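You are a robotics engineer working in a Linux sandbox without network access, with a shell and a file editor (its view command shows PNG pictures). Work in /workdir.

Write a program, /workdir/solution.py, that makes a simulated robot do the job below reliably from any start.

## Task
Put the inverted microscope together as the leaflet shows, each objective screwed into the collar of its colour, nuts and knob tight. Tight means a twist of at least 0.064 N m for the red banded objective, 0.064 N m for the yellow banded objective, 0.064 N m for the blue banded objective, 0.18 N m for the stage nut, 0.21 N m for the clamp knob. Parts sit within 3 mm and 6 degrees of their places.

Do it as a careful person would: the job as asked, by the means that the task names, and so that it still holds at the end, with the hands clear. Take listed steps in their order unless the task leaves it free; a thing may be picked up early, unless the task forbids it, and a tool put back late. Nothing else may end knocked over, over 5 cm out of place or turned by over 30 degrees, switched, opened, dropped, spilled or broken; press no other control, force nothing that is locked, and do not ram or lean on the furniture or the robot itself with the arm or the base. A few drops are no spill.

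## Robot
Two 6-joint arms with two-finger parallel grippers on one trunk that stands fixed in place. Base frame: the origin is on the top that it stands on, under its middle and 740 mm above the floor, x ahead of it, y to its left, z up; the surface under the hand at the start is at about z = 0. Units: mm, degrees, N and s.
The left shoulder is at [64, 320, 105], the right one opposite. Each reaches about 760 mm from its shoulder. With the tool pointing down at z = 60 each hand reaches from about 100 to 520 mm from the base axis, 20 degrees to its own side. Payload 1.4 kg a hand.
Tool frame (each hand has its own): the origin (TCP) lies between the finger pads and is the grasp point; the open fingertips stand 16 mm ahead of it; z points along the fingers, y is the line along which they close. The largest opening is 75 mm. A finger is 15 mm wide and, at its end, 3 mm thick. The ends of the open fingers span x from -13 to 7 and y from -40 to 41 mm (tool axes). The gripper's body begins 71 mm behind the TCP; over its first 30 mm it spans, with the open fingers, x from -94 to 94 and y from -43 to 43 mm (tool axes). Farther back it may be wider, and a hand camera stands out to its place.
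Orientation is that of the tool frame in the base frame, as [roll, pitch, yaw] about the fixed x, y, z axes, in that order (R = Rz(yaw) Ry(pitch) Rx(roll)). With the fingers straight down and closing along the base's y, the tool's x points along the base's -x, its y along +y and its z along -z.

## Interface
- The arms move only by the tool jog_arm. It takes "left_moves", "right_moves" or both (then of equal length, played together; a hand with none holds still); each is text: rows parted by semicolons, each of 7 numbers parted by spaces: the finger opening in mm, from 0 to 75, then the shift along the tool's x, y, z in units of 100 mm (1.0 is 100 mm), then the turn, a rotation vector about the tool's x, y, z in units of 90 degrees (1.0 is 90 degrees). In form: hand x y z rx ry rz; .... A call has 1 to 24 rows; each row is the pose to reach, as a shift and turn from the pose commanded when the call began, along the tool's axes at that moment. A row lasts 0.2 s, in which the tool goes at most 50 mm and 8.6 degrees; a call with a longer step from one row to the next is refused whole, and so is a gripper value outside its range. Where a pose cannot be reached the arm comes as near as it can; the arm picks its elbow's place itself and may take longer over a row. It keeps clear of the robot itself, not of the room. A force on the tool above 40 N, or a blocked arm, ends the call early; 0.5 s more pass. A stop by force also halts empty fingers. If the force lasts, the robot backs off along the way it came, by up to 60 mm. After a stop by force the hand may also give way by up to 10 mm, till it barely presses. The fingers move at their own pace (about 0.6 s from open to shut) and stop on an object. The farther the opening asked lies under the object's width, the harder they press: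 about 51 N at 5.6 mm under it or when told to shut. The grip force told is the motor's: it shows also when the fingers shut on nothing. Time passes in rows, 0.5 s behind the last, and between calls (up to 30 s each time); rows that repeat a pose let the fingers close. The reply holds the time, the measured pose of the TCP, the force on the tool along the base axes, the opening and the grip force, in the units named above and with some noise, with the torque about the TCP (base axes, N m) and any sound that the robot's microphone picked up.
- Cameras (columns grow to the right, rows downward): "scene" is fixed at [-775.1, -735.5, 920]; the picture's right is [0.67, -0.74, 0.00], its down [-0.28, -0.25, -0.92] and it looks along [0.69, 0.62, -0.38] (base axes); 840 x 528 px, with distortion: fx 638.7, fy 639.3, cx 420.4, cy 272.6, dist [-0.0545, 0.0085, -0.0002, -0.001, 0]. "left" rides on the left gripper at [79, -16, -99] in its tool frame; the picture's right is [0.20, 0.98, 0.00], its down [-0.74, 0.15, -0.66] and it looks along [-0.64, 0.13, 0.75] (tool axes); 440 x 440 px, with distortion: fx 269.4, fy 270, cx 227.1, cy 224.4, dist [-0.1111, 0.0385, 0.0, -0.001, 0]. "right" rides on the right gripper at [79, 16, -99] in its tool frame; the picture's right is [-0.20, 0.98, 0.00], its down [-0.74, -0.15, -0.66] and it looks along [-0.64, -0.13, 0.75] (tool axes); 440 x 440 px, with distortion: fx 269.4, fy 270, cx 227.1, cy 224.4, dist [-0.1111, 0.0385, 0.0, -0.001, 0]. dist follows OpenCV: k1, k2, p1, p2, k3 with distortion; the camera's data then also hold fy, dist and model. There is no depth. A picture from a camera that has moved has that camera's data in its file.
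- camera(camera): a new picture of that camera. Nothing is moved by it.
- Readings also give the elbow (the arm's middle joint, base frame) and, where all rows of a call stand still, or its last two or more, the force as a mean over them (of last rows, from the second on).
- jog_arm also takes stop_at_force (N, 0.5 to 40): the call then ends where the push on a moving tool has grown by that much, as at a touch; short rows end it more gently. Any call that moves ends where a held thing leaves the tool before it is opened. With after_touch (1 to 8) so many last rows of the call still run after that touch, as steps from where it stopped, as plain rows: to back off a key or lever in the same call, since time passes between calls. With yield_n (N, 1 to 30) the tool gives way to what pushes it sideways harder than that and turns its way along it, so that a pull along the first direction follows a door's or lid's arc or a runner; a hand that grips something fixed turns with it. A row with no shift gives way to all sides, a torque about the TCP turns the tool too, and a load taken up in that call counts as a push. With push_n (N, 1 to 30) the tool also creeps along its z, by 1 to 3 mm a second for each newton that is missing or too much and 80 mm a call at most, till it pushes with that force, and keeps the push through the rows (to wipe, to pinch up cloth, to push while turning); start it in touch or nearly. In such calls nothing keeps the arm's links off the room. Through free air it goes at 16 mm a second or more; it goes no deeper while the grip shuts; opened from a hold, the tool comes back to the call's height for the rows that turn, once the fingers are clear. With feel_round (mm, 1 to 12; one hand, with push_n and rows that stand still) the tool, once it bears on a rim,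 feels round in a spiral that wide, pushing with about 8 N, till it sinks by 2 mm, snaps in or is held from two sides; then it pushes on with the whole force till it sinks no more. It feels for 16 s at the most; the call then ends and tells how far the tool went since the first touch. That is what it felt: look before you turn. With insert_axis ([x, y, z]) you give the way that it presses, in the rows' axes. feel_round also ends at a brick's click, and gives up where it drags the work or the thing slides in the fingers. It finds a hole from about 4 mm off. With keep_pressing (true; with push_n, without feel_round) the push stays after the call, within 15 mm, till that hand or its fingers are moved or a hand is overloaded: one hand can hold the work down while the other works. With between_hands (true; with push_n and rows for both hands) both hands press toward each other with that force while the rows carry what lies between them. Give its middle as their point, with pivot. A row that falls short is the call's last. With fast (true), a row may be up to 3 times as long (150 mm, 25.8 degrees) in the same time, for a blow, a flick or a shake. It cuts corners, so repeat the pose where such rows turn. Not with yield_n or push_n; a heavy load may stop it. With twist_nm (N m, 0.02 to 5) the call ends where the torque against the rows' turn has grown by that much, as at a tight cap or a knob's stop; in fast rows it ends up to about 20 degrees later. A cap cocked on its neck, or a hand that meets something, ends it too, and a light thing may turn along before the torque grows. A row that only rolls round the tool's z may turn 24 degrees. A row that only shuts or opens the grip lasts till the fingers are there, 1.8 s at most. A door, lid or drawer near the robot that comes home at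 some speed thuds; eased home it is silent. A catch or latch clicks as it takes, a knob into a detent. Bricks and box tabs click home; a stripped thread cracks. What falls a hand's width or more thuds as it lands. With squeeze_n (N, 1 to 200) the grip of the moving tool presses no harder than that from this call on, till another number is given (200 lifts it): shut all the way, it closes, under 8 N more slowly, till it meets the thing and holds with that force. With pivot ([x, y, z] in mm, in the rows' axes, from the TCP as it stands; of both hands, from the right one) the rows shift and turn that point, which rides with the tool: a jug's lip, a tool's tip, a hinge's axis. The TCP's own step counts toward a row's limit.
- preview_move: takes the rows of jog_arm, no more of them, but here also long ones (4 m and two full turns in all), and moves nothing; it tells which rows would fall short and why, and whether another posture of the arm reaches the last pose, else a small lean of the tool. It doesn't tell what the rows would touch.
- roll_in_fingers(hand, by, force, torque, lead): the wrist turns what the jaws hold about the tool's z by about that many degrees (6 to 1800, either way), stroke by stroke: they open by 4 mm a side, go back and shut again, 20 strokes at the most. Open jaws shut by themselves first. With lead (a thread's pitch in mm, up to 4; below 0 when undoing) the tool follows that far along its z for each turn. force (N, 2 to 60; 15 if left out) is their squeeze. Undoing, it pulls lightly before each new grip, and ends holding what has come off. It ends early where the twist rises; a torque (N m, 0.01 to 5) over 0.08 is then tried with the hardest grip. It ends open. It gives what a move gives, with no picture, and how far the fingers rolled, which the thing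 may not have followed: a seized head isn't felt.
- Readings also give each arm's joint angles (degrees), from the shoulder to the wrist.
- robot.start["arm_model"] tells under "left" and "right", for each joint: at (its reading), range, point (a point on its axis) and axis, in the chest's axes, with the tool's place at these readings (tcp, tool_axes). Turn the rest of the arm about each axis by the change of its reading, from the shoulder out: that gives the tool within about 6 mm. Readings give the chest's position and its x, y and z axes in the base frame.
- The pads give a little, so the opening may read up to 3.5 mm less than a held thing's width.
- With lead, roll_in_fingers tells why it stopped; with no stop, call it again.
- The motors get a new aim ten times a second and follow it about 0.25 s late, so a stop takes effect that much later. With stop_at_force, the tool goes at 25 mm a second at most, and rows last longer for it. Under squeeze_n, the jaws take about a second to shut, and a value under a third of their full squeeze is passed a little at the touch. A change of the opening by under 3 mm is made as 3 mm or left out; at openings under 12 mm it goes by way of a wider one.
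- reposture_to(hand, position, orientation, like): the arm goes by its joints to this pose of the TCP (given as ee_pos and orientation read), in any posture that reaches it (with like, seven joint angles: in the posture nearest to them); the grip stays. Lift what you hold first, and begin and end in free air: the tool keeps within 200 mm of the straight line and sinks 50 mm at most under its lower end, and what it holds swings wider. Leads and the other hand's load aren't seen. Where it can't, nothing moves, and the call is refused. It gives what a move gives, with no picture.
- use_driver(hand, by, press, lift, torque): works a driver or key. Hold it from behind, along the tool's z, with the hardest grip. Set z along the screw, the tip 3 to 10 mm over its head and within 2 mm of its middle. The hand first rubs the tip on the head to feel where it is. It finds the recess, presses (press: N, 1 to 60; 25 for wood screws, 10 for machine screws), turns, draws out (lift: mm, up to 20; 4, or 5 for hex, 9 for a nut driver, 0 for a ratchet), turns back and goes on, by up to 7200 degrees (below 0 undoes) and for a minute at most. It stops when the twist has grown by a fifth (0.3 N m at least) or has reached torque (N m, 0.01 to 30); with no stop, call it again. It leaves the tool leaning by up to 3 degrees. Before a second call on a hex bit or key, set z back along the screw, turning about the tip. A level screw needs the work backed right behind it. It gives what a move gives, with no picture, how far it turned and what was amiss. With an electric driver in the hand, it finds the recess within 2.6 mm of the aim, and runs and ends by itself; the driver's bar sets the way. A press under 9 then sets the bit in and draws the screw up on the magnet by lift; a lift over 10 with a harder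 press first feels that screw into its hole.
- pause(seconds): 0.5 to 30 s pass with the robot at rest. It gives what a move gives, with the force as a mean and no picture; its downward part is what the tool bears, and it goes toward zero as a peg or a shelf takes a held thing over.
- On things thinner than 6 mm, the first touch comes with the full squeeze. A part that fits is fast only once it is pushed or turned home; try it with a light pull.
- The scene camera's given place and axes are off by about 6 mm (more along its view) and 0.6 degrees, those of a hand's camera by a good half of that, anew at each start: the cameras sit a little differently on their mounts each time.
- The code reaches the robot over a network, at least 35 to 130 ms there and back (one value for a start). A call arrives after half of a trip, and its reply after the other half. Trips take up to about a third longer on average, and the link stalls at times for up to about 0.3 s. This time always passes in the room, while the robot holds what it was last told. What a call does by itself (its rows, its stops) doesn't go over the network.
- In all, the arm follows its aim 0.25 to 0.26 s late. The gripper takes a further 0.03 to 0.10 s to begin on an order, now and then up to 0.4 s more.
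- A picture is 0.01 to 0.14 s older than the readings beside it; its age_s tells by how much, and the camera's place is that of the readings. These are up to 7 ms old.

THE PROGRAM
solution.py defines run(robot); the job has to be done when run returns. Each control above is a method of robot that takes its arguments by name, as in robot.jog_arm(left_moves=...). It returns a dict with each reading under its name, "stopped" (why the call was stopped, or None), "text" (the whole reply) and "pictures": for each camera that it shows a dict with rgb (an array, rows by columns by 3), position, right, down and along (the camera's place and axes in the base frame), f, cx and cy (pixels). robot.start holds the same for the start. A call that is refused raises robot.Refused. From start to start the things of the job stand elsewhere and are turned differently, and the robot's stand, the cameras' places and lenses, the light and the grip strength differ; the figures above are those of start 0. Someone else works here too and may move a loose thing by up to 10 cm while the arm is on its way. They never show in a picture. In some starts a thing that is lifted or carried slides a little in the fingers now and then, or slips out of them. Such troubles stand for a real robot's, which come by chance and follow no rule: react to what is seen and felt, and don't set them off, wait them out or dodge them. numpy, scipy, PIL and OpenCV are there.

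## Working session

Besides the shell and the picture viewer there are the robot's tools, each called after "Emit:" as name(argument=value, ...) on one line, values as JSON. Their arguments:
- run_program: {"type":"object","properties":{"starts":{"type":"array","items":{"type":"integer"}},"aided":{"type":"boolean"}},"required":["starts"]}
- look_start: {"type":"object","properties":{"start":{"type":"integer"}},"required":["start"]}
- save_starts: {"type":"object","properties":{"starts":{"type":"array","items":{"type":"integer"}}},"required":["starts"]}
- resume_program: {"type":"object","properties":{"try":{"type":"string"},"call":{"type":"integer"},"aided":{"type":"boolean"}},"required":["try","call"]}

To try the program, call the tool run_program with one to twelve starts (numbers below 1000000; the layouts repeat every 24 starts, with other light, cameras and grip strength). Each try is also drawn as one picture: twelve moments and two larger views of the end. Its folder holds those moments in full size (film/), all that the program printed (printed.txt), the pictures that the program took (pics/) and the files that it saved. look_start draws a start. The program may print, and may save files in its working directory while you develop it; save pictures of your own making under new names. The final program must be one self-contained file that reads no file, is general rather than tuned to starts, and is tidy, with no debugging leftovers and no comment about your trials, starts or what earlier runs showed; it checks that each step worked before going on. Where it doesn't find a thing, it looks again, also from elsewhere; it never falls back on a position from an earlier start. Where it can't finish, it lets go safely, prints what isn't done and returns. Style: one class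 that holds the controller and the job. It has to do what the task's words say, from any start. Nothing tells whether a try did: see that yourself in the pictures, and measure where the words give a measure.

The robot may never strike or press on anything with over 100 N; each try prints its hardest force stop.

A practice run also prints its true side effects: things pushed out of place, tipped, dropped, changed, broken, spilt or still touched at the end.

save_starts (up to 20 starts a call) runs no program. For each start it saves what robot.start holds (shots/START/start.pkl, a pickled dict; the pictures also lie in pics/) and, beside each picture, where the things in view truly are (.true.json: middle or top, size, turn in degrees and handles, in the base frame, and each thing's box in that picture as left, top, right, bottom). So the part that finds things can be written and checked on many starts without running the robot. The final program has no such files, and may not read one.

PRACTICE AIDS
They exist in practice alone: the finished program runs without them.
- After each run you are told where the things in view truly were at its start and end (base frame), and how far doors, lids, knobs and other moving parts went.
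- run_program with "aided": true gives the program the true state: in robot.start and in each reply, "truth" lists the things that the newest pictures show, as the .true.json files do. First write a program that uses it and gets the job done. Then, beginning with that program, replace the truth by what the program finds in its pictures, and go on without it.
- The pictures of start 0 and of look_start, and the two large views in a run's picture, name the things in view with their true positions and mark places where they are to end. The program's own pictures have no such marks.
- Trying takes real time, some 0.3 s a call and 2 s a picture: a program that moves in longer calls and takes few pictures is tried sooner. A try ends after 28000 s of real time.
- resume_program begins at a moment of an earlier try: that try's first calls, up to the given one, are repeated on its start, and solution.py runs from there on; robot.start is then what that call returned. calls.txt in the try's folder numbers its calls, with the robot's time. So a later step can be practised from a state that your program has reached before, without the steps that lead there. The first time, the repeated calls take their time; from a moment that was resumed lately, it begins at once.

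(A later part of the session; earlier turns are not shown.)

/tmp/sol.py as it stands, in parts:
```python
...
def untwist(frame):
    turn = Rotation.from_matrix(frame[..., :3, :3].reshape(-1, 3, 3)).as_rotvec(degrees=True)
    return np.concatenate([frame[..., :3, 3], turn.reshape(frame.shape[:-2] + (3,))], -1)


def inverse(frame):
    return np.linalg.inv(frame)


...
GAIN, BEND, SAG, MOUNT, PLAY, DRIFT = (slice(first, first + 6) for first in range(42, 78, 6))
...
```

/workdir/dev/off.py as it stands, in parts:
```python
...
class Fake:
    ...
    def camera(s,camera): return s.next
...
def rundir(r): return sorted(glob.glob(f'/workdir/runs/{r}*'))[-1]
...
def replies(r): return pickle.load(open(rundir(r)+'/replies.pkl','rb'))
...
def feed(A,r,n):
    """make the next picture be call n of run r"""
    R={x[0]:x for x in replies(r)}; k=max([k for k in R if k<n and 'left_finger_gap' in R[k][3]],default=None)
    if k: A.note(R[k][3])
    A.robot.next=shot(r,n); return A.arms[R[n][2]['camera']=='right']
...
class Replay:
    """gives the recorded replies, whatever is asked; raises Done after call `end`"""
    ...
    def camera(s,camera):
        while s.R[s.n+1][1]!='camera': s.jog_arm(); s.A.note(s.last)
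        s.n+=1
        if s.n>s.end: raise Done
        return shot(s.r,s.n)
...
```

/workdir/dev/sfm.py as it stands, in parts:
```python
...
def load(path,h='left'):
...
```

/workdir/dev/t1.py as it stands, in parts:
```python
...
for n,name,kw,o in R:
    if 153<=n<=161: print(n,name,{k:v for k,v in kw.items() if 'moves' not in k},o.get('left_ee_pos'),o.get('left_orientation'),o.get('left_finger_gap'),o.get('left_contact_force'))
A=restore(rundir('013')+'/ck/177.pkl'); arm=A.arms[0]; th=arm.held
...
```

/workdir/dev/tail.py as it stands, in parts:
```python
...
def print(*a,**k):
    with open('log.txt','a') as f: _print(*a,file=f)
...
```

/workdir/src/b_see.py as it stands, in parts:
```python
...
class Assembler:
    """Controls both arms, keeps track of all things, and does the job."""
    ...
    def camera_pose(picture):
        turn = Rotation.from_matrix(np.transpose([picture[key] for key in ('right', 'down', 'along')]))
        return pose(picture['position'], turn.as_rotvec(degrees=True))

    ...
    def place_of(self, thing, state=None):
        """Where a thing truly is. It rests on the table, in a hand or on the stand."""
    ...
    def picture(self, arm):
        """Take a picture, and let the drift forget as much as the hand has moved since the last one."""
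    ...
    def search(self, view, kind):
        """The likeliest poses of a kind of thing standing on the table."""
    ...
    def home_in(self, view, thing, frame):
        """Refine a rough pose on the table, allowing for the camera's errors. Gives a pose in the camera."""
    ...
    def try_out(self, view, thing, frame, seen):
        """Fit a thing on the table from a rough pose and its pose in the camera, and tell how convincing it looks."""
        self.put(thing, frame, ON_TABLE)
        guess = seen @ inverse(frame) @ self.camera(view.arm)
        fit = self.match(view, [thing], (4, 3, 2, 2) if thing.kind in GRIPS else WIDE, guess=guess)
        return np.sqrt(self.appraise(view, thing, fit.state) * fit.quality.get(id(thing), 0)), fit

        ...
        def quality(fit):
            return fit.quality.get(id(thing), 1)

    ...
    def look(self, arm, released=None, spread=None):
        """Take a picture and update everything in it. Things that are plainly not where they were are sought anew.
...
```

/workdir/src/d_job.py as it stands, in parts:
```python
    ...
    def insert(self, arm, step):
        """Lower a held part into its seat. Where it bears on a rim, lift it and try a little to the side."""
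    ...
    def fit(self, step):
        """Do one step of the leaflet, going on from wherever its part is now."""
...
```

View /workdir/v/a.png

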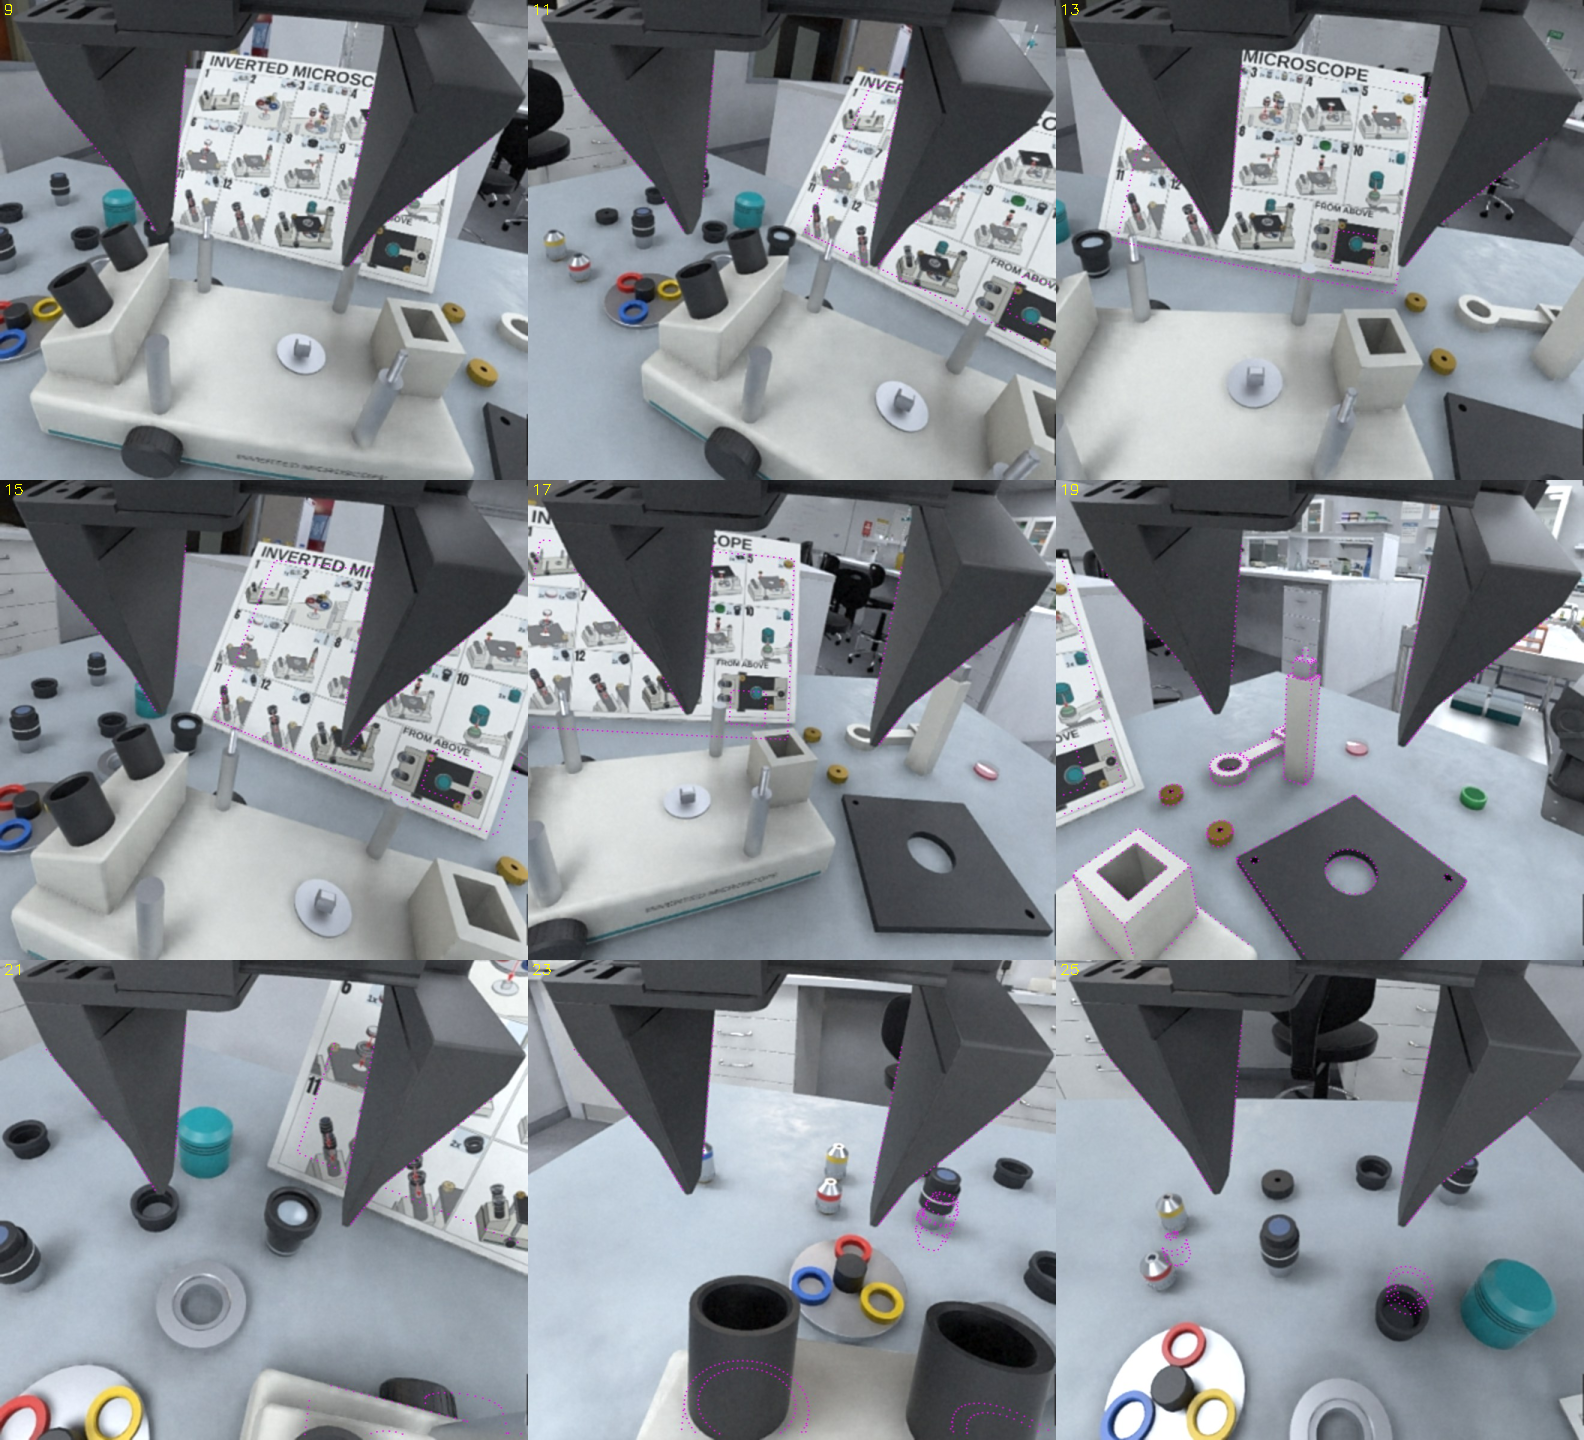

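```bash
cd /workdir; ls dev; ls shots | head -50; ls runs/040_start36 | head; ls runs/040_start36/pics | head -12; python3 - <<'E'
import sys; sys.path.insert(0,'dev')
from off import *
for x in replies('040_start36')[:10]: print(x[0],x[1],{k:v for k,v in x[3].items() if k in('left_ee_pos','left_orientation','right_ee_pos')})
E
```

```text
F
L
S
arcs.py
base.py
build.sh
cal0.pkl
data0.py
e1.py
e2.py
e3.py
e4.py
e5.py
e6.py
e7.py
ed.py
fing.pkl
fing.py
fitd.py
fix1.py
geo.py
go.py
go3.py
go4.py
ins.py
kin.py
kin2.py
kin3.py
lay.py
lock
mont.py
off.py
ov.py
p1.py
p2.py
p3.py
p4.py
p5.py
parts0.pkl
parts0.py
parts1.pkl
parts1.py
pick.py
res.py
resume.txt
s1.py
s2.py
sfm.pkl
sfm.py
sfm2.py
sfm3.pkl
sfm3.py
stand0.py
stand1.pkl
stand1.py
stand2.pkl
stand2.py
t1.py
t10.py
t11.py
t12.py
t13.py
t14.py
t15.py
t16.py
t17.py
t18.py
t19.py
t2.py
t20.py
t21.py
t22.py
t23.py
t24.py
t25.py
t26.py
t27.py
t28.py
t29.py
t3.py
t30.py
t31.py
t4.py
t5.py
t6.py
t7.py
t8.py
t9.py
tail.py
x.py
zoom.py
0
1
10
11
12
13
14
15
16
17
18
19
2
3
4
5
6
7
8
9
calls.txt
ck
end.pkl
film
film.png
log.txt
looks.pkl
ov
pics
printed.txt
000_left.json
000_left.png
000_right.json
000_right.png
000_scene.json
000_scene.png
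001_left.json
001_left.png
002_left.json
002_left.png
004_right.json
004_right.png
1 camera {}
2 camera {}
3 jog_arm {'left_ee_pos': [397.9, 296.9, 224.4], 'left_orientation': [-179.5, 24.1, -179.8], 'right_ee_pos': [398.5, -297.1, 130.9]}
4 camera {}
5 camera {}
6 jog_arm {'left_ee_pos': [397.9, 296.9, 224.5], 'left_orientation': [-179.5, 24.2, -179.8], 'right_ee_pos': [398.2, -297.3, 223.8]}
7 jog_arm {'left_ee_pos': [397.9, 296.9, 224.6], 'left_orientation': [-179.5, 24.2, -179.8], 'right_ee_pos': [268.8, -421.4, 226.3]}
8 jog_arm {'left_ee_pos': [204.5, 300.4, 213.1], 'left_orientation': [-179.9, 26.4, -179.6], 'right_ee_pos': [268.7, -421.3, 226.2]}
9 camera {}
10 jog_arm {'left_ee_pos': [192.1, 345.4, 217.5], 'left_orientation': [-177.3, 26.6, -158.9], 'right_ee_pos': [268.6, -421.3, 226.1]}
```

Emit:
save_starts(starts=[36,33,28])

```text
shots/36: start.pkl, pics/000_scene.true.json, pics/000_right.true.json, pics/000_left.true.json
shots/33: start.pkl, pics/000_scene.true.json, pics/000_right.true.json, pics/000_left.true.json
shots/28: start.pkl, pics/000_scene.true.json, pics/000_right.true.json, pics/000_left.true.json
```

```bash
cd /workdir; cat >> dev/off.py <<'E'
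def fresh(r,end=10**6):
    """an Assembler at the start of run r, fed by its recorded replies"""
    d=rundir(r); E=pickle.load(open(d+'/end.pkl','rb'))[1]; R=replies(r); first=[x[3] for x in R if x[1]=='jog_arm'][0]
    st=dict(first); st['chest position']=[0,0,0]; st['arm_model']={a.name:{'point':[a.base[:3,3]]} for a in E['arms']}; st['pictures']={}
    for a in E['arms']:
        p=json.load(open(f'{d}/pics/000_{a.name}.json')); st['pictures'][a.name]=p
        T=Assembler.camera_pose(p)@inverse(a.mount); st[a.name+'_ee_pos']=T[:3,3]; st[a.name+'_orientation']=Rotation.from_matrix(T[:3,:3]).as_euler('xyz',degrees=True)
    rob=Replay.__new__(Replay); rob.r,rob.n,rob.end=r,0,end; rob.R={x[0]:x for x in R}; rob.last=st; rob.start=st
    A=Assembler(rob); rob.A=A; look=A.look; A.views=[]
    def l(*a,**k): v=look(*a,**k); A.views.append((rob.n,v)); return v
    A.look=l; return A
def until(f,*a):
    try: f(*a)
    except Done: pass
E
cat > dev/u1.py <<'E'
from off import *
r='040_start36'
A=fresh(r,8); until(A.survey); print(A.state[A.arms[0].slots[MOUNT]], A.arms[0].table)
for n in (9,11,13,15,17):
    arm=feed(A,r,n); v=A.picture(arm); print(n,'table',v.table,'grain',v.grain)
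    for kind in('stand','leaflet'):
        th=[t for t in A.things if t.part==kind][0]
        for f in A.search(v,kind):
            seen=A.home_in(v,th,f); m,fit=A.try_out(v,th,f,seen); print('  ',kind,untwist(f)[[0,1,5]],round(m,2),round(fit.quality.get(id(th),0),2),round(fit.surprise),untwist(A.place_of(th,fit.state))[[0,1,5]],untwist(inverse(A.camera(arm))@A.camera(arm,fit.state))); th.frame=None
E
cd dev; python3 u1.py
```

```text
travel right [[  0.   6.  76.  74.   0.   0.]
 [-30. -13.  93.  78.  -0.   0.]] 1 [33.94 35.49] 20
travel left [[ -0.   6.  76.  74.  -0.  -0.]
 [  0. -37. 109.  82.   0.   0.]] 1 [34.8  25.55] 20
[-1.49 -2.19  2.73 -0.31  0.04  0.08] [-0.06  0.05  4.65]Traceback (most recent call last):
  File "/workdir/dev/u1.py", line 5, in <module>
    arm=feed(A,r,n); v=A.picture(arm); print(n,'table',v.table,'grain',v.grain)
                       ~~~~~~~~~^^^^^
  File "/tmp/sol.py", line 797, in picture
    shot = self.robot.camera(camera=arm.name)['pictures'][arm.name]
           ~~~~~~~~~~~~~~~~~^^^^^^^^^^^^^^^^^
  File "/workdir/dev/off.py", line 58, in camera
    if s.n>s.end: raise Done
                  ^^^^^^^^^^
off.Done
```

```bash
cd /workdir/dev; sed -i 's/^for n in (9/A.robot=Fake(None)\nfor n in (9/' u1.py; python3 u1.py | tail -n +5; python3 -c "
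import json;print([ (t['name'],t.get('middle'),t.get('turn')) for t in (lambda d: d if isinstance(d,list) else d['things'])(json.load(open('/workdir/shots/36/pics/000_scene.true.json')))][:30])"
```

```text
[-1.49 -2.19  2.73 -0.31  0.04  0.08] [-0.06  0.05  4.65]
9 table [-0.04  0.01  4.78] grain 1.8985122
   stand [308.2  291.23 155.  ] 0.26 0.31 18 [261.54 255.12 153.26] [-4.82  6.12  1.91  8.29 -0.56 -5.11]
   stand [266.39 272.21 150.  ] 0.27 0.31 6 [244.07 256.4  161.38] [-1.76 -2.68  3.34  5.93 -0.32 -2.31]
   stand [ 345.27  180.46 -165.  ] 0.22 0.28 5 [ 309.27  167.77 -160.04] [-3.25  1.22  3.26  3.79 -0.31 -2.94]
   stand [231.55 450.56 -45.  ] 0.28 0.33 6 [258.86 462.66 -45.77] [ 0.6   4.57 -5.44 -7.54 -0.04  0.76]
   stand [294.21 287.67  95.  ] 0.19 0.2 14 [333.14 288.42  95.11] [ -1.54  18.45 -16.03  -1.56  -0.85  -1.49]
   stand [281.54 295.07 125.  ] 0.18 0.19 14 [323.11 320.86 117.63] [  1.66  13.53 -13.2   -7.33   0.57   3.03]
   leaflet [530.23 280.54  -3.28] 0.64 0.76 3 [526.08 301.71 -14.  ] [ 1.71 -0.96  1.07  0.25  0.74  2.8 ]
   leaflet [252.36 200.04   3.83] 0.48 0.44 2 [277.55 185.04   4.98] [ 0.86  4.89 -5.59 -3.82 -0.71 -0.47]
   leaflet [241.02 364.39   3.09] 0.36 0.4 1 [243.06 363.91   4.51] [ 0.12  4.88 -2.86 -0.73  0.12  0.5 ]
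   leaflet [592.74 275.13 -28.28] 0.47 0.43 9 [593.66 297.29 -24.4 ] [ 4.3   3.22 -1.27 -3.17  1.2   5.6 ]
   leaflet [614.78 410.18 -26.33] 0.33 0.31 10 [689.54 435.31 -24.01] [ 1.4   0.88 -9.8  -4.75 -0.52  0.58]
   leaflet [417.2  348.21  58.67] 0.27 0.3 1 [413.   352.77  50.32] [ 0.79 -1.57  1.47  0.05  0.59  1.27]
11 table [-0.04  0.03  4.77] grain 1.738064
   stand [284.64 295.29 -85.  ] 0.74 0.88 1 [277.47 287.28 -84.27] [-1.3  -0.69  1.39  2.9  -0.08 -1.57]
   stand [303.82 305.84 180.  ] 0.32 0.35 5 [ 285.47  287.36 -173.39] [-2.42 -1.89  3.57  2.35 -0.97 -3.52]
   stand [ 306.09  371.77 -144.84] 0.24 0.28 13 [ 371.43  399.17 -142.89] [ -2.02   7.9  -14.83  -5.81  -2.53  -3.21]
   stand [291.21 302.46   0.  ] 0.34 0.38 1 [284.86 293.5   -1.68] [-1.35  3.65 -0.77  2.31  0.27 -0.78]
   stand [356.77 310.01 175.81] 0.22 0.24 12 [ 291.33  305.43 -178.84] [-1.23  2.72  6.54  7.83  2.29  2.13]
   stand [676.78 202.46 168.64] 0.36 0.48 11 [746.49 183.61 164.99] [  0.27   9.26 -12.23   0.99   0.11  -0.78]
   leaflet [514.84 295.54  -5.2 ] 0.81 0.9 2 [492.46 294.48  -6.66] [-1.91  0.38  2.24  2.87  0.11 -1.25]
   leaflet [306.43 218.47  -0.74] 0.51 0.52 2 [311.66 221.58  -3.23] [-2.03  0.71 -1.53  1.44 -0.89 -2.57]
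   leaflet [517.85 228.71  -6.86] 0.64 0.6 3 [547.66 239.47 -11.47] [ 2.45 -4.32 -1.47 -2.99 -0.71  0.82]
   leaflet [678.44 281.9   23.14] 0.35 0.36 3 [709.56 307.49   9.79] [ 1.32 -2.1  -3.94  0.43 -0.93  0.19]
   leaflet [398.4  258.99  -4.3 ] 0.4 0.34 1 [378.69 262.23  -6.53] [-0.57 -1.91  3.08  0.1   0.01 -0.19]
   leaflet [572.82 268.72 -31.75] 0.57 0.51 9 [581.09 305.08 -28.48] [ 4.63 -2.99 -0.53 -5.64 -0.46  4.38]
13 table [-0.03  0.01  4.79] grain 1.6059575
   stand [315.8  282.88 175.  ] 0.32 0.33 5 [ 286.86  291.8  -175.47] [ 0.5   4.19 -1.65  2.92  1.09  1.93]
   stand [318.04 286.18  10.  ] 0.28 0.33 5 [275.93 284.48   4.15] [-0.09 -7.15  9.07  4.54  0.38 -0.95]
   stand [337.41 190.41 155.08] 0.23 0.27 4 [348.93 186.44 166.61] [-2.11  8.18 -8.42 -1.77 -1.52 -2.33]
   stand [639.9  209.71  90.  ] 0.3 0.44 9 [708.6  195.03  85.25] [ -0.04   6.85 -15.36  -2.83   0.09   0.22]
   stand [658.56 215.38 150.  ] 0.36 0.45 10 [734.61 211.29 137.48] [ -1.42   2.03 -10.81  -2.95  -1.39  -2.23]
   stand [674.96 198.98 -15.79] 0.31 0.4 23 [775.03 199.28 -18.39] [  6.1  -14.1    1.68  -3.15   0.57   4.11]
   leaflet [543.42 288.26  -3.18] 0.63 0.72 4 [524.96 269.82  -1.69] [-2.81  4.   -2.08  1.38 -0.76 -3.54]
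   leaflet [426.89 212.42  41.82] 0.21 0.22 2 [425.42 209.51  48.86] [ 0.84  5.05 -4.94  0.16  0.82  1.81]
   leaflet [589.77 417.41  -7.34] 0.48 0.51 12 [661.3  431.68 -13.24] [  1.     4.38 -11.94  -4.15   1.53   3.32]
   leaflet [711.48 295.49  39.09] 0.35 0.38 1 [727.67 299.53  38.88] [ 1.61 -1.95  0.46 -1.3   0.36  1.71]
   leaflet [525.87 388.17  22.66] 0.36 0.36 4 [565.53 370.8   23.5 ] [-1.84  3.75 -8.84 -0.98 -0.04 -1.95]
   leaflet [269.89 171.64  -9.43] 0.32 0.38 1 [268.39 180.45 -14.22] [-0.68 -2.21  2.85 -0.46 -0.38 -0.72]
15 table [-0.03  0.01  4.82] grain 2.0425978
   stand [350.46 146.95 175.  ] 0.24 0.3 5 [384.63 139.43 175.66] [  0.01  10.67 -11.37  -4.37  -1.25  -0.45]
   stand [278.23 282.6  150.  ] 0.21 0.17 14 [317.14 289.9  158.04] [  1.64   1.14  -0.66 -10.45  -2.04   0.27]
   stand [414.82 178.6  175.35] 0.27 0.38 10 [439.07 162.41 177.98] [ -1.83  16.33 -15.6   -1.87  -0.76  -1.44]
   stand [ 375.06  225.68 -130.  ] 0.21 0.24 3 [ 414.04  219.77 -132.86] [ 0.22  5.09 -7.44 -3.77 -1.12 -0.79]
   stand [379.9  142.31 145.  ] 0.26 0.35 6 [343.83 135.23 134.35] [-2.73 -6.83  7.77  4.59  0.59 -2.63]
   stand [266.18 281.87 -30.  ] 0.23 0.26 3 [263.71 266.24 -12.52] [-1.27  3.43 -2.11  0.73 -0.98 -2.14]
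   leaflet [533.11 295.58  -5.58] 0.68 0.84 1 [506.44 299.44  -8.53] [-0.89 -0.5   2.94  1.64  0.22 -0.19]
   leaflet [526.46 146.6  -11.83] 0.72 0.82 1 [544.55 147.04 -11.8 ] [ 0.65  3.29 -4.22 -1.78 -0.37  0.45]
   leaflet [701.67 253.17  29.42] 0.4 0.43 3 [736.14 248.01  40.06] [ 0.38 -3.39 -1.9   0.51 -0.78 -1.5 ]
   leaflet [401.08 294.19 -14.55] 0.37 0.37 7 [364.   268.93  -8.87] [ 2.03 -7.28 12.14 -1.64  0.54  1.24]
   leaflet [587.63 427.12  -8.92] 0.46 0.53 5 [545.41 414.62  -6.3 ] [-2.93  7.27 -0.3   1.43 -0.52 -2.05]
   leaflet [318.11 187.45   9.22] 0.29 0.23 1 [316.84 206.87   2.08] [-1.17  1.46 -1.12 -1.26 -0.4  -0.38]
17 table [-0.05  0.06  4.69] grain 1.465917
   stand [306.  276.2 -85. ] 0.82 0.94 2 [285.03 277.49 -84.76] [-0.6  -0.87  2.73  3.18  0.15 -0.8 ]
   stand [622.99  96.03 157.57] 0.39 0.46 2 [625.37 109.38 161.24] [ 2.23 -7.35  4.01  3.11  0.47  1.7 ]
   stand [ 306.15  282.41 -170.  ] 0.32 0.37 10 [ 305.38  292.88 -178.71] [  5.55 -15.11   8.51   0.31   1.69   4.39]
   stand [ 442.63 -100.38  130.65] 0.32 0.37 10 [ 477.   -163.05  126.69] [ -1.22   5.31 -10.65  -1.57  -0.97  -3.43]
   stand [ 317.86  266.69 -110.  ] 0.36 0.38 14 [305.29 299.06 -91.93] [ 0.49 10.51 -1.15  4.61  1.79  4.57]
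   stand [575.08 116.66 -30.  ] 0.37 0.43 2 [566.5  123.24 -24.44] [ 1.65 -7.05  4.9  -0.9  -0.33  0.43]
   leaflet [547.29 258.48  -7.74] 0.84 0.89 3 [523.76 284.33 -12.3 ] [ 1.86 -2.87  5.58  2.76  0.52  2.34]
   leaflet [636.92 246.35 -32.74] 0.69 0.68 16 [608.79 279.05 -23.59] [6.37 0.58 5.62 0.67 1.68 8.04]
   leaflet [249.74 332.84   6.2 ] 0.43 0.47 4 [274.91 318.37   7.35] [-1.14  8.28 -8.26 -3.15 -0.32 -0.41]
   leaflet [494.76  48.03 -44.44] 0.29 0.27 1 [499.91  39.68 -41.86] [-1.32  0.56 -1.61  0.39 -0.6  -1.93]
   leaflet [509.48 -16.45 -24.44] 0.32 0.31 4 [527.04  19.98 -39.77] [ 1.29  0.21  0.02 -0.66 -0.42  2.41]
   leaflet [233.67 152.56  -8.13] 0.29 0.31 5 [280.62 135.62   0.15] [ 0.93  0.71 -6.91 -4.2  -1.27 -0.26]
[('microscope stand', None, None), ('nosepiece', None, None), ('stage plate', None, None), ('dish ring', None, None), ('culture dish', None, None), ('lamp pillar', None, None), ('lamp arm', None, None), ('condenser', None, None), ('light filter', None, None), ('lamp housing', None, None), ('eyepiece', None, None), ('eyecup', None, None), ('eyepiece', None, None), ('eyecup', None, None), ('red banded objective', None, None), ('yellow banded objective', None, None)]
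```

```bash
cd /workdir; grep -v travel runs/040_start33/log.txt | cut -c1-170 | sed -n 1,110p
```

```text
[9 12s] look left 0/0 s0 []
[9 12s] FOUND leaflet 0.64 [416.87  82.37   3.27] []
[11 18s] look left 0/0 s0 []
[13 24s] look left 0/0 s0 []
[15 30s] look left 0/0 s0 []
[17 36s] look left 0/0 s0 []
[19 43s] look left 0/0 s0 []
[21 49s] look left 0/0 s0 []
[23 55s] look left 0/0 s0 []
[23 55s] FOUND eyecup 0.78 [363.1  626.44  -0.18] []
[23 55s] FOUND eyepiece 0.74 [273.83 632.95  -0.02] []
[23 55s] FOUND dish ring 0.73 [354.1  520.16  -0.  ] []
[23 55s] FOUND clamp knob 0.71 [361.41 615.79  -0.01] []
[23 55s] FOUND eyepiece 0.7 [525.66 611.63  -0.01] []
[23 55s] FOUND eyecup 0.58 [384.65 689.27  -0.03] []
[25 66s] look left 102/114 s18 ring33 eyepiece68 eyecup84 eyecup82
[25 66s] forget dish ring
[25 66s] FOUND condenser 0.81 [450.5  503.17  -0.01] []
[25 66s] FOUND dish ring 0.8 [369.51 512.13  -0.01] []
[25 66s] FOUND lamp housing 0.75 [452.22 576.07   0.  ] []
[25 66s] FOUND stage nut 0.68 [443.95 162.81  -0.  ] []
[27 76s] look left 240/322 s74 ring49 condenser75 housing78 eyepiece71 eyepiece59 eyecup80 eyecup78
[27 76s] FOUND nosepiece 0.76 [216.01 526.09 -70.65] []
[27 76s] FOUND blue objective 0.71 [192.31 715.96   0.01] []
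[27 76s] FOUND yellow objective 0.71 [242.22 679.08   0.  ] []
[29 88s] look left 14/19 s26 nut51
[29 88s] FOUND lamp pillar 0.82 [ 352.4  -184.63   93.96] []
[29 88s] FOUND stage nut 0.8 [444.4   93.09   0.  ] []
[29 88s] FOUND stage plate 0.76 [298.26   4.85  84.36] []
[29 88s] FOUND culture dish 0.7 [ 342.32 -121.      0.  ] []
[29 88s] FOUND lamp arm 0.66 [ 496.   -132.59  -73.62] []
[29 88s] FOUND light filter 0.66 [181.67 -74.04   0.  ] []
[31 97s] look left 296/383 s19 plate75 nut79 dish75 pillar77 arm69 filter53
[34 104s] look left 295/360 s31 plate80 nut79 nut81 dish71 pillar71 arm75 filter68
[36 114s] look left 225/260 s32 nosepiece79 yellow64 blue70 eyepiece78 eyecup87 eyecup84
[36 114s] FOUND red objective 0.68 [107.87 588.96  -0.01] []
[38 121s] look left 468/556 s50 nosepiece76 red69 yellow72 blue79 ring58 condenser78 housing77 eyepiece72 eyepiece60 eyecup73 eyecup77
[40 126s] look left 250/284 s45 ring26 condenser82 housing74 eyepiece75 eyecup84 eyecup85
[40 126s] forget dish ring
[42 132s] look left 319/368 s25 condenser80 housing72 eyepiece78 eyepiece74 eyecup84 eyecup82
[44 138s] look left 165/197 s40 nut12 nut73 condenser68 housing78 eyepiece72 eyecup76
[44 138s] forget stage nut
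[44 138s] FOUND stage nut 0.76 [436.41 189.4    0.  ] []
[44 138s] FOUND dish ring 0.73 [365.23 534.66   0.  ] []
[46 145s] look left 306/355 s41 yellow71 ring78 condenser75 housing80 eyepiece77 eyepiece70 eyecup80 eyecup79
[48 151s] look left 186/236 s52 nut57 nut75 ring42 condenser57 housing70 eyepiece63
[50 158s] look left 280/366 s77 plate67 nut63 nut78 dish80 pillar80 arm67
[52 164s] look left 215/257 s28 plate82 dish68 pillar78 arm68 filter33
[54 170s] look left 264/322 s17 plate76 nut39 nut76 dish65 pillar82 arm70 filter74
[54 170s] FOUND stand 0.88 [276.66 277.25 -95.3 ] []
[54 170s] CK survey
[54 170s] plan nosepiece left cost 15.56 pitch 7 width 21.2 [ 52.  10. 117.  52.  -1.  20.]
[57 179s] look left 545/651 s130 nosepiece76 red70 blue79 ring57 condenser81 eyepiece74 eyecup77 eyecup71
[59 184s] look left 405/458 s48 nosepiece75 blue81 ring58 condenser72 eyepiece75
[61 188s] gripped 20.7 21.2 [ 0.14  0.02  0.21 -0.26  0.1   0.17] 57.9
[63 190s] look left 560/654 s22 nosepiece71 red75 yellow79 blue79 ring67 condenser79 housing73 eyepiece58 eyecup77
[63 190s] in hand [ 0.5   0.05  0.01 -0.21 -0.11  0.04] 20.7 [ 0.1  0.2 -2.9]
[68 203s] look left 300/363 s44 stand26 nosepiece69 nut76 ring33 condenser57 housing70
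[68 203s] forget stand
[68 203s] FOUND stand 0.78 [270.52 271.72 -93.08] []
[68 203s] CK nosepiece brought
[70 209s] look left 540/652 s25 stand76 nosepiece70 nut72 condenser66
[70 209s] lined [ 0.32  0.32 16.07  0.1   0.26  0.11]
[71 212s]   above [ 0.38 -0.11 13.44 -0.    0.26  0.11] [0.1 0.5 0.9]
[72 214s] pecked [0. 0. 0.] [-0.52  0.77  5.47 -0.13  0.03  0.39] [-1.1  0.2 -1.7]
[73 216s] pressed [ 0.36  0.37  1.06  0.34 -0.06  0.07] [ 2.7 -1.3 -1.3] [ 0.98  0.11 -0.19 -0.03  0.18  0.46]
[74 217s] pressed [ 0.02  0.48 -1.16  0.35 -0.05 -0.03] [ 1.8 -0.2  1.4] [ 1.03 -0.05  0.52 -0.16  0.49  0.45]
[75 217s] look left 486/589 s13 stand75 nosepiece68 nut75
[75 217s] seen [-0.28  0.25 -0.81  0.41  0.13  0.08]
[79 222s] look left 258/309 s1 nosepiece72
[79 222s] inspected [-0.16 -0.01 -0.61  0.2   0.07  0.14] 0.72
[79 222s] CK nosepiece done
[79 222s] plan red objective left cost 17.76 pitch 7 width 22.5 [ 75.  13. 110.  55.   1.   7.]
[82 229s] look left 116/164 s12 red34 yellow74 eyepiece71
[82 229s] forget red objective
[82 229s] CK TROUBLE the red objective is not where it was
Trouble: the red objective is not where it was.
[87 237s] look left 153/175 s33 blue79 ring62 eyepiece74 eyecup82 eyecup68
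[87 237s] FOUND red objective 0.7 [104.95 586.49  -0.  ] []
[89 240s] look left 235/303 s47 red69 yellow71 blue80 knob38 eyepiece66 eyecup84 eyecup66
[89 240s] forget clamp knob
[89 240s] FOUND clamp knob 0.76 [216.95 625.9    0.  ] []
[89 240s] plan red objective left cost 17.55 pitch 7 width 22.5 [ 76.  13. 110.  55.   2.  -1.]
[91 244s] look left 129/177 s12 red39 yellow74 knob81 eyepiece72
[91 244s] forget red objective
[91 244s] CK TROUBLE the red objective is not where it was
Trouble: the red objective is not where it was.
[96 252s] look left 262/357 s29 yellow72 blue72 ring62 knob78 housing79 eyepiece70 eyepiece61 eyecup82 eyecup69
[96 252s] FOUND red objective 0.7 [105.42 586.45   0.  ] []
[98 257s] look left 124/148 s22 red32 yellow69 blue73 knob73
[98 257s] forget red objective
[98 257s] FOUND red objective 0.72 [106.28 585.03   0.01] []
[100 261s] look left 42/47 s4 red73
[100 261s] plan red objective left cost 17.53 pitch 7 width 22.5 [ 75.  13. 111.  55.   1.   5.]
[102 266s] look left 273/328 s19 red74 yellow76 blue81 knob82 eyepiece72 eyecup24 eyecup43
[104 269s] look left 258/347 s81 red65 yellow64 blue70 knob80 eyepiece59 eyecup75 eyecup73
[106 271s] look left 212/242 s13 red78 yellow71 blue74 knob80 eyepiece77
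[108 274s] look left 298/338 s17 red78 yellow72 blue76 knob83 eyepiece78
[110 278s] look left 229/269 s23 red67 blue79 knob83 eyepiece78 eyecup84 eyecup61
[112 282s] look left 141/172 s12 red65 blue75 knob76 eyepiece71
[114 286s] gripped 21.1 22.5 [-0.5   0.33  0.4  -0.34 -0.04 -0.25] 57.7
[116 288s] look left 242/280 s28 red73 yellow64 blue71 knob80 eyepiece75 eyecup83 eyecup69
[116 288s] in hand [-0.06  0.21 -0.47 -0.28  0.97  0.04] 21.1 [-0.4 -1.  -2.2]
[119 298s] look left 561/679 s94 stand85 nosepiece72 red74 plate44 nut20 arm68 filter16
[119 298s] forget stage nut
[119 298s] forget light filter
[119 298s] FOUND light filter 0.76 [187.97 -81.56  -0.  ] []
[119 298s] FOUND stage nut 0.73 [435.26 192.16   0.  ] []
[119 298s] CK red objective brought
[121 301s] look left 604/707 s43 stand89 nosepiece71 red73 plate43 nut77 arm72 filter80
```

```bash
cd /workdir; for d in runs/026_* runs/032_* runs/035_* runs/040_*; do echo "$(basename $d) $(grep -E 'FOUND (stand|leaflet)' $d/log.txt | head -3 | sed -E 's/ [0-9]+s\] FOUND//; s/\[\]//; s/ +/ /g' | tr '\n' '|') survey@$(grep 'CK survey' $d/log.txt | cut -d' ' -f1)"; done
```

```text
026_start1 [9 stand 0.77 [340.19 296.5 -78.78]|[9 leaflet 0.92 [498.37 300.76 2.6 ]| survey@[33
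026_start2 [9 stand 0.76 [311.51 292.49 -71.75]|[9 leaflet 0.86 [485.54 361.49 1.36]| survey@[30
026_start3 [9 stand 0.74 [ 296.34 290.54 -100.8 ]|[9 leaflet 0.86 [504.27 253.89 2.04]| survey@[43
026_start4 [11 stand 0.79 [246.72 277.95 -89.15]|[11 leaflet 0.91 [510.35 292.6 2.41]| survey@[38
026_start5 [9 stand 0.73 [291.15 283.7 -90.92]|[9 leaflet 0.8 [491.72 241.5 -4. ]| survey@[31
026_start6 [9 leaflet 0.67 [515.64 252.44 -2.34]|[11 stand 0.81 [233.34 291.27 -95.79]| survey@[37
026_start7 [9 stand 0.64 [253.19 286.95 -81.45]|[11 leaflet 0.85 [487.56 314.63 -1.64]| survey@[36
026_start8 [9 stand 0.76 [ 297.02 293. -112.53]|[9 leaflet 0.9 [498.6 198.55 -0.63]| survey@[45
032_start10 [9 stand 0.72 [336.09 302.73 -80.04]|[9 leaflet 0.9 [492.94 294.55 0.59]| survey@[29
032_start11 [9 stand 0.69 [247.08 281.24 -89.42]|[9 leaflet 0.81 [488.25 238.64 -2.26]| survey@[34
032_start12 [9 stand 0.66 [283.41 284.41 -84.52]|[9 leaflet 0.8 [502.42 285.88 -6.49]| survey@[28
032_start13 [9 stand 0.74 [329.12 266.86 -89.59]|[9 leaflet 0.87 [506.15 263.43 -1.53]| survey@[36
032_start14 [9 stand 0.77 [309.95 278.07 -86.04]|[9 leaflet 0.89 [499.03 248.96 1.56]| survey@[28
032_start3 [9 stand 0.74 [ 296.26 290.07 -100.9 ]|[9 leaflet 0.86 [504.37 253.21 2.05]|[439 stand 0.75 [ 288.01 284.93 -103.64]| survey@[41
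032_start4 [9 stand 0.7 [243.14 279.97 -89.02]|[9 leaflet 0.82 [504.56 292.6 1.93]| survey@[32
032_start5 [9 stand 0.72 [289.65 283.57 -91.04]|[9 leaflet 0.81 [490.17 240.72 -4.15]| survey@[38
032_start6 [11 stand 0.81 [250.84 281. -95.02]|[11 leaflet 0.95 [504.22 243.35 0.18]| survey@[28
032_start9 [11 leaflet 0.88 [465.39 213.6 7.56]|[13 stand 0.8 [264.14 270.74 -95.55]| survey@[36
035_start11 [9 stand 0.7 [246.94 281.83 -89.31] |[9 leaflet 0.8 [488.47 239.93 -2.2 ] | survey@[28
035_start13 [9 stand 0.75 [329.66 267.59 -89.38] |[9 leaflet 0.87 [506.59 265.16 -1.25] | survey@[26
035_start15 [9 stand 0.79 [344.81 298.78 -85.18] |[9 leaflet 0.91 [506.38 281.51 -0.45] | survey@[57
035_start16 [9 stand 0.75 [302.92 300.49 -90.65] |[9 leaflet 0.86 [486.25 309.19 -1.19] | survey@[35
035_start17 [9 stand 0.68 [252.26 277.74 -83.83] |[11 leaflet 0.88 [485.9 282.58 -1.41] | survey@[35
035_start18 [9 stand 0.78 [322.86 270.11 -84.55] |[9 leaflet 0.88 [501.3 253.16 3.35] | survey@[28
035_start19 [9 stand 0.77 [315.93 264.68 -86.94] |[9 leaflet 0.86 [504.35 325.79 -1.81] | survey@[38
035_start3 [9 stand 0.75 [ 296.4 290.64 -100.79] |[9 leaflet 0.86 [504.16 255. 2.24] | survey@[27
035_start4 [9 stand 0.7 [243.47 279.81 -89.11] |[9 leaflet 0.82 [506.99 296.31 2.09] | survey@[38
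035_start5 [9 stand 0.72 [288.58 282.79 -91.24] |[9 leaflet 0.81 [490.13 239.77 -4.24] | survey@[25
040_start24 [9 stand 0.81 [331.08 275.51 -84.16] |[9 leaflet 0.9 [490.01 261.59 -3.71] | survey@[36
040_start25 [9 stand 0.77 [343.98 298.58 -78.36] |[9 leaflet 0.91 [499.7 305.37 3. ] | survey@[29
040_start26 [9 stand 0.77 [312.1 291.12 -72.07] |[9 leaflet 0.86 [485.57 361.1 1.39] | survey@[28
040_start27 [9 stand 0.78 [ 295.56 290.76 -100.84] |[9 leaflet 0.88 [503.88 255.83 2.03] | survey@[28
040_start28 [9 stand 0.71 [243.33 280.5 -88.65] |[9 leaflet 0.8 [506.59 293.48 1.51] | survey@[33
040_start30 [9 stand 0.71 [251.51 281.34 -94.78] |[9 leaflet 0.81 [503.68 245.99 0.26] | survey@[35
040_start31 [9 stand 0.67 [252.66 286.74 -81.67] |[9 leaflet 0.71 [496.52 321.45 -0.14] | survey@[48
040_start32 [9 stand 0.79 [ 296.54 292.37 -112.46] |[9 leaflet 0.89 [497.55 197.02 -0.79] | survey@[27
040_start33 [9 leaflet 0.64 [416.87 82.37 3.27] |[54 stand 0.88 [276.66 277.25 -95.3 ] |[68 stand 0.78 [270.52 271.72 -93.08] | survey@[54
040_start34 [9 stand 0.73 [331.73 304.62 -79.58] |[9 leaflet 0.87 [486.13 298.01 1.3 ] | survey@[32
040_start36 [9 leaflet 0.64 [526.08 301.71 -14. ] |[17 stand 0.83 [301.57 253.81 -83.86] |[98 stand 0.81 [283.12 267.88 -82.49] | survey@[325
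040_start38 [9 stand 0.78 [308.9 276.24 -86.5 ] |[9 leaflet 0.89 [497.74 245.17 0.78] | survey@[38
```

```bash
cd /workdir; python3 - <<'E'
import cv2,numpy as np
ims=[cv2.imread(f'runs/040_start{s}/pics/000_scene.png')[150:528,150:750] for s in (33,36,28,25)]
cv2.imwrite('v/a.png',np.vstack([np.hstack(ims[:2]),np.hstack(ims[2:])]))
E
```

```text
(no output)
```

View /workdir/v/a.png

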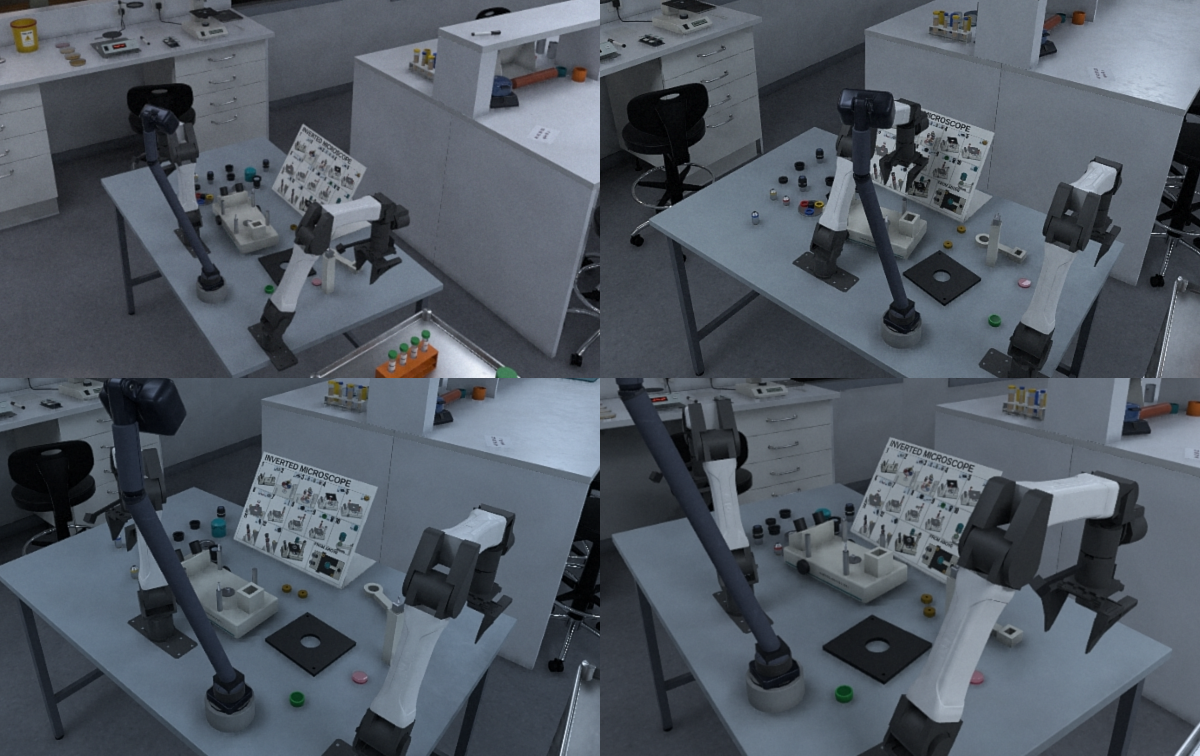

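```bash
cd /workdir; awk -F'[][ ]' '$2>=392 && $2<=422' runs/040_start33/log.txt | grep -v travel | cut -c1-170; echo ======; awk -F'[][ ]' '$2>=305 && $2<=372' runs/040_start28/log.txt | grep -v travel | cut -c1-170
```

```text
[392 917s] pecked [0. 0. 0.] [ 0.4   0.45 10.3   0.15 -0.09 -0.  ] [-0.6  0.6  7.9]
[395 919s] look left 278/484 s16 nosepiece37 plate43 nut15 nut59 dish68 pillar83 arm80 filter57
[395 919s] lined [ 0.69  2.51 19.17  0.46  0.13 -0.  ]
[396 922s]   above [-1.16 -1.39 14.58  0.12  0.21  0.  ] [1.7 0.8 0.6]
[397 924s] pecked [-1.03  0.13 -0.  ] [ 0.24 -1.76 10.37  0.28  0.09  0.  ] [-0.5  0.7  6.3]
[400 927s] look left 251/433 s9 nosepiece29 plate41 nut9 nut56 dish67 pillar84 arm76 filter64
[400 927s] lined [ 1.01  0.71 18.95  0.07  0.03 -0.  ]
[401 930s]   above [ 0.15  0.13 14.92 -0.3   0.18 -0.  ] [-0.5 -0.7  1.1]
[402 932s] pecked [ 1.27 -0.89  0.  ] [ 1.87  1.37 10.01  0.36 -0.3   0.  ] [-1.5  0.5  7.8]
[403 934s] pressed [ 1.6   2.31  9.02  0.65 -0.64 -0.  ] [-4.   2.7 19.6] [ 3.47  1.05  4.4  -0.29  1.32  0.2 ]
[404 934s] look left 237/389 s41 nosepiece31 plate41 nut14 nut61 dish70 pillar85 arm75 filter61
[404 934s] seen [ 1.94  2.42 10.34  0.95 -0.82  0.  ]
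[405 937s] pressed [ 5.12  8.64  4.96  1.42 -0.72  0.  ] [-0.9  0.6 11.1] [11.72  1.37 -0.12 -0.18  2.93 -0.04]
[406 937s] far stage nut 0.38 0.8 0.13 0.37 [-0.22  0.23 -0.04  0.5   5.02  0.05]
[406 937s] look left 229/330 s15 nosepiece25 plate43 nut58 dish70 pillar82 arm80
[406 937s] seen [ 4.39  8.88  5.15 -2.5   2.37 -0.  ]
[410 943s] slip stage nut [  0.     0.   -10.22   0.    -0.     0.3 ] 1.73
[410 943s] far stage nut 0.18 0.14 0.03 0.02 [ -0.04   0.02 -10.27  -0.02  -0.01   0.01]
[410 943s] look left 0/0 s0 nut16
[411 943s] slip stage nut [ 5.09 -1.99 -3.71 -6.6   3.69  0.16] 1.15
[411 943s] far stage nut 0.16 0.2 0.02 0.03 [-13.   -20.96 -19.32   8.32   4.34   0.09]
[411 943s] look left 0/0 s0 nut15
[411 943s] inspected [ 4.82 -3.03 -4.8   0.41  1.61 -0.  ] 0.15
[413 949s] look left 140/215 s18 plate43 nut10 dish68 pillar79 arm73 filter28
[414 949s] slip stage nut [ 0.   -0.   -8.9  -0.   -0.   -0.06] 1.26
[414 949s] far stage nut 0.08 0.14 0.01 0.02 [ -0.02  -0.01 -10.96  -0.01   0.     0.01]
[414 949s] look left 0/0 s0 nut10
[415 949s] slip stage nut [ 1.6  -0.33 -0.81  0.82 -0.04  0.46] 1.17
[415 949s] far stage nut 0.23 0.26 0.03 0.04 [ -3.56 -18.02 -18.07   4.62   2.12  -0.02]
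[415 949s] look left 0/0 s0 nut18
[415 949s] inspected [ 2.24 -0.81 -2.55  0.9   0.17  0.  ] 0.18
[417 957s] look left 176/362 s21 plate34 nut42 nut12 arm66
[418 957s] far stage nut 0.09 0.11 0.01 0.01 [ 0.07  0.03 -2.36 -0.    0.01 -0.  ]
[418 957s] look left 0/0 s0 nut10
[419 957s] slip stage nut [ 6.    2.47 -7.03 -0.52 -3.65  0.92] 1.28
[419 957s] far stage nut 0.12 0.29 0.02 0.05 [ 4.3   1.73 -5.05  2.88  5.21  0.11]
[419 957s] look left 0/0 s0 nut12
[419 957s] inspected [ 6.49  0.96  2.4   0.48  0.19 -0.  ] 0.12
[419 957s] forget stage nut
[419 957s] CK TROUBLE the stage nut 2 has left its seat
======
[306 690s] stroke 16 1821 1.36 [-1.19 -0.51  2.11] [-2.6 -2.4 -0.9] 0.09 24.9
[308 697s] stroke 17 1928 1.06 [-0.91  0.12  1.23] [-2.  -2.1  0.2] 0.07 24.6
[310 700s] look left 433/510 s2 plate72 nut70 ring72 condenser75 housing80 eyepiece75 eyepiece71 eyecup77
[310 700s]   seen [ 0.07 -0.01  0.83 -0.03  0.   -0.  ]
[311 706s] stroke 18 2035 0.83 [-0.68  0.12  0.55] [-2.  -1.4  2.9] 0.06 24.9
[313 713s] stroke 19 2142 0.54 [-0.93  0.54 -1.48] [-1.  -1.3 -0.5] 0.05 24.9
[315 719s] stroke 20 2172 0.24 [-1.01  1.27 -1.07] [-1.6  0.  -0.2] -0.02 24.6
[316 721s]    tighten 32.56 [-0.09 -0.06  0.25]
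[317 722s]    tighten 35.98 [-0.1  -0.06  0.35]
[318 724s]    tighten 39.41 [0.   0.02 0.36]
[318 724s] CK stage nut 1 tight
[322 728s] look left 38/55 s1 nut62
[322 728s] inspected [ 0.1  -0.    0.15 -0.03 -0.01  0.  ] 0.62
[322 728s] CK stage nut 1 done
[322 728s] plan stage nut left cost 26.0 pitch 21 width 26 [-21.  18. 107.  44.  16. -57.]
[325 733s] look left 221/254 s5 nut81 ring76 condenser85 eyecup75 eyecup75
[327 738s] look left 80/89 s2 nut10 ring69 condenser83
[327 738s] forget stage nut
[327 738s] CK TROUBLE the stage nut is not where it was
[332 745s] look left 144/168 s3 ring68 arm75 housing83 eyepiece68 eyecup75
[332 745s] FOUND stage nut 0.78 [408.32 108.7    0.  ] []
[334 750s] look left 120/132 s2 nut74 arm80
[334 750s] plan stage nut left cost 24.52 pitch 21 width 26 [-30.  23. 101.  39.  10. -33.]
[336 753s] look left 112/127 s1 nut68 arm80
[338 757s] look left 124/130 s2 nut77 arm86
[341 762s] gripped 24.4 26 [ 0.77  0.51 -0.98  0.03  0.05  0.41] 52.7
[343 764s] look left 113/120 s2 nut81 arm81
[343 764s] in hand [ 1.06  0.11 -1.09 -0.06 -0.06  0.04] 24.4 [-0.1 -0.4 -1.4]
[345 769s] look left 374/445 s10 nosepiece67 plate68 nut58 nut65 dish82 pillar82 arm84
[345 769s] CK stage nut 2 brought
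[347 771s] look left 357/428 s2 nosepiece69 plate69 nut52 nut68 dish77 pillar81 arm81
[347 771s] lined [-0.45 -1.47 18.54 -0.4   0.16  0.  ]
[348 774s]   above [-0.47 -2.83 14.26 -0.55  0.22 -0.  ] [0.5 0.2 0.8]
[349 776s] pecked [ 0. -0.  0.] [-0.05 -0.71  6.38  0.11  0.18 -0.  ] [0.7 0.3 0.1]
[350 776s] look left 365/432 s3 nosepiece63 plate65 nut53 nut62 dish78 pillar85 arm85
[350 776s] seen [-0.18 -0.18  6.23  0.22  0.22 -0.  ]
[354 780s] look left 47/56 s1 nut71
[354 780s] inspected [ 0.19 -0.04  6.24  0.    0.02  0.  ] 0.71
[354 780s] CK stage nut 2 on thread
[354 780s] strokes right 163.75 pitch 50 stroke 60
[357 792s] look right 456/521 s2 stand88 nosepiece53 plate79 nut57 nut71 housing79 eyepiece65 eyecup78
[359 798s] look right 544/635 s3 stand80 nosepiece46 yellow38 blue61 plate84 nut59 nut72 housing76 eyepiece75 eyepiece65 eyecup73
[361 803s] look right 264/374 s3 nosepiece50 blue61 plate58 nut42
[363 806s] look right 335/467 s7 stand76 nosepiece48 yellow52 blue71 plate56 nut41
[363 806s] forget stage nut
[363 806s] CK TROUBLE the stage nut is not where it was
[370 822s] look left 200/240 s6 knob82 condenser70 eyepiece77 eyecup71 eyecup76
```

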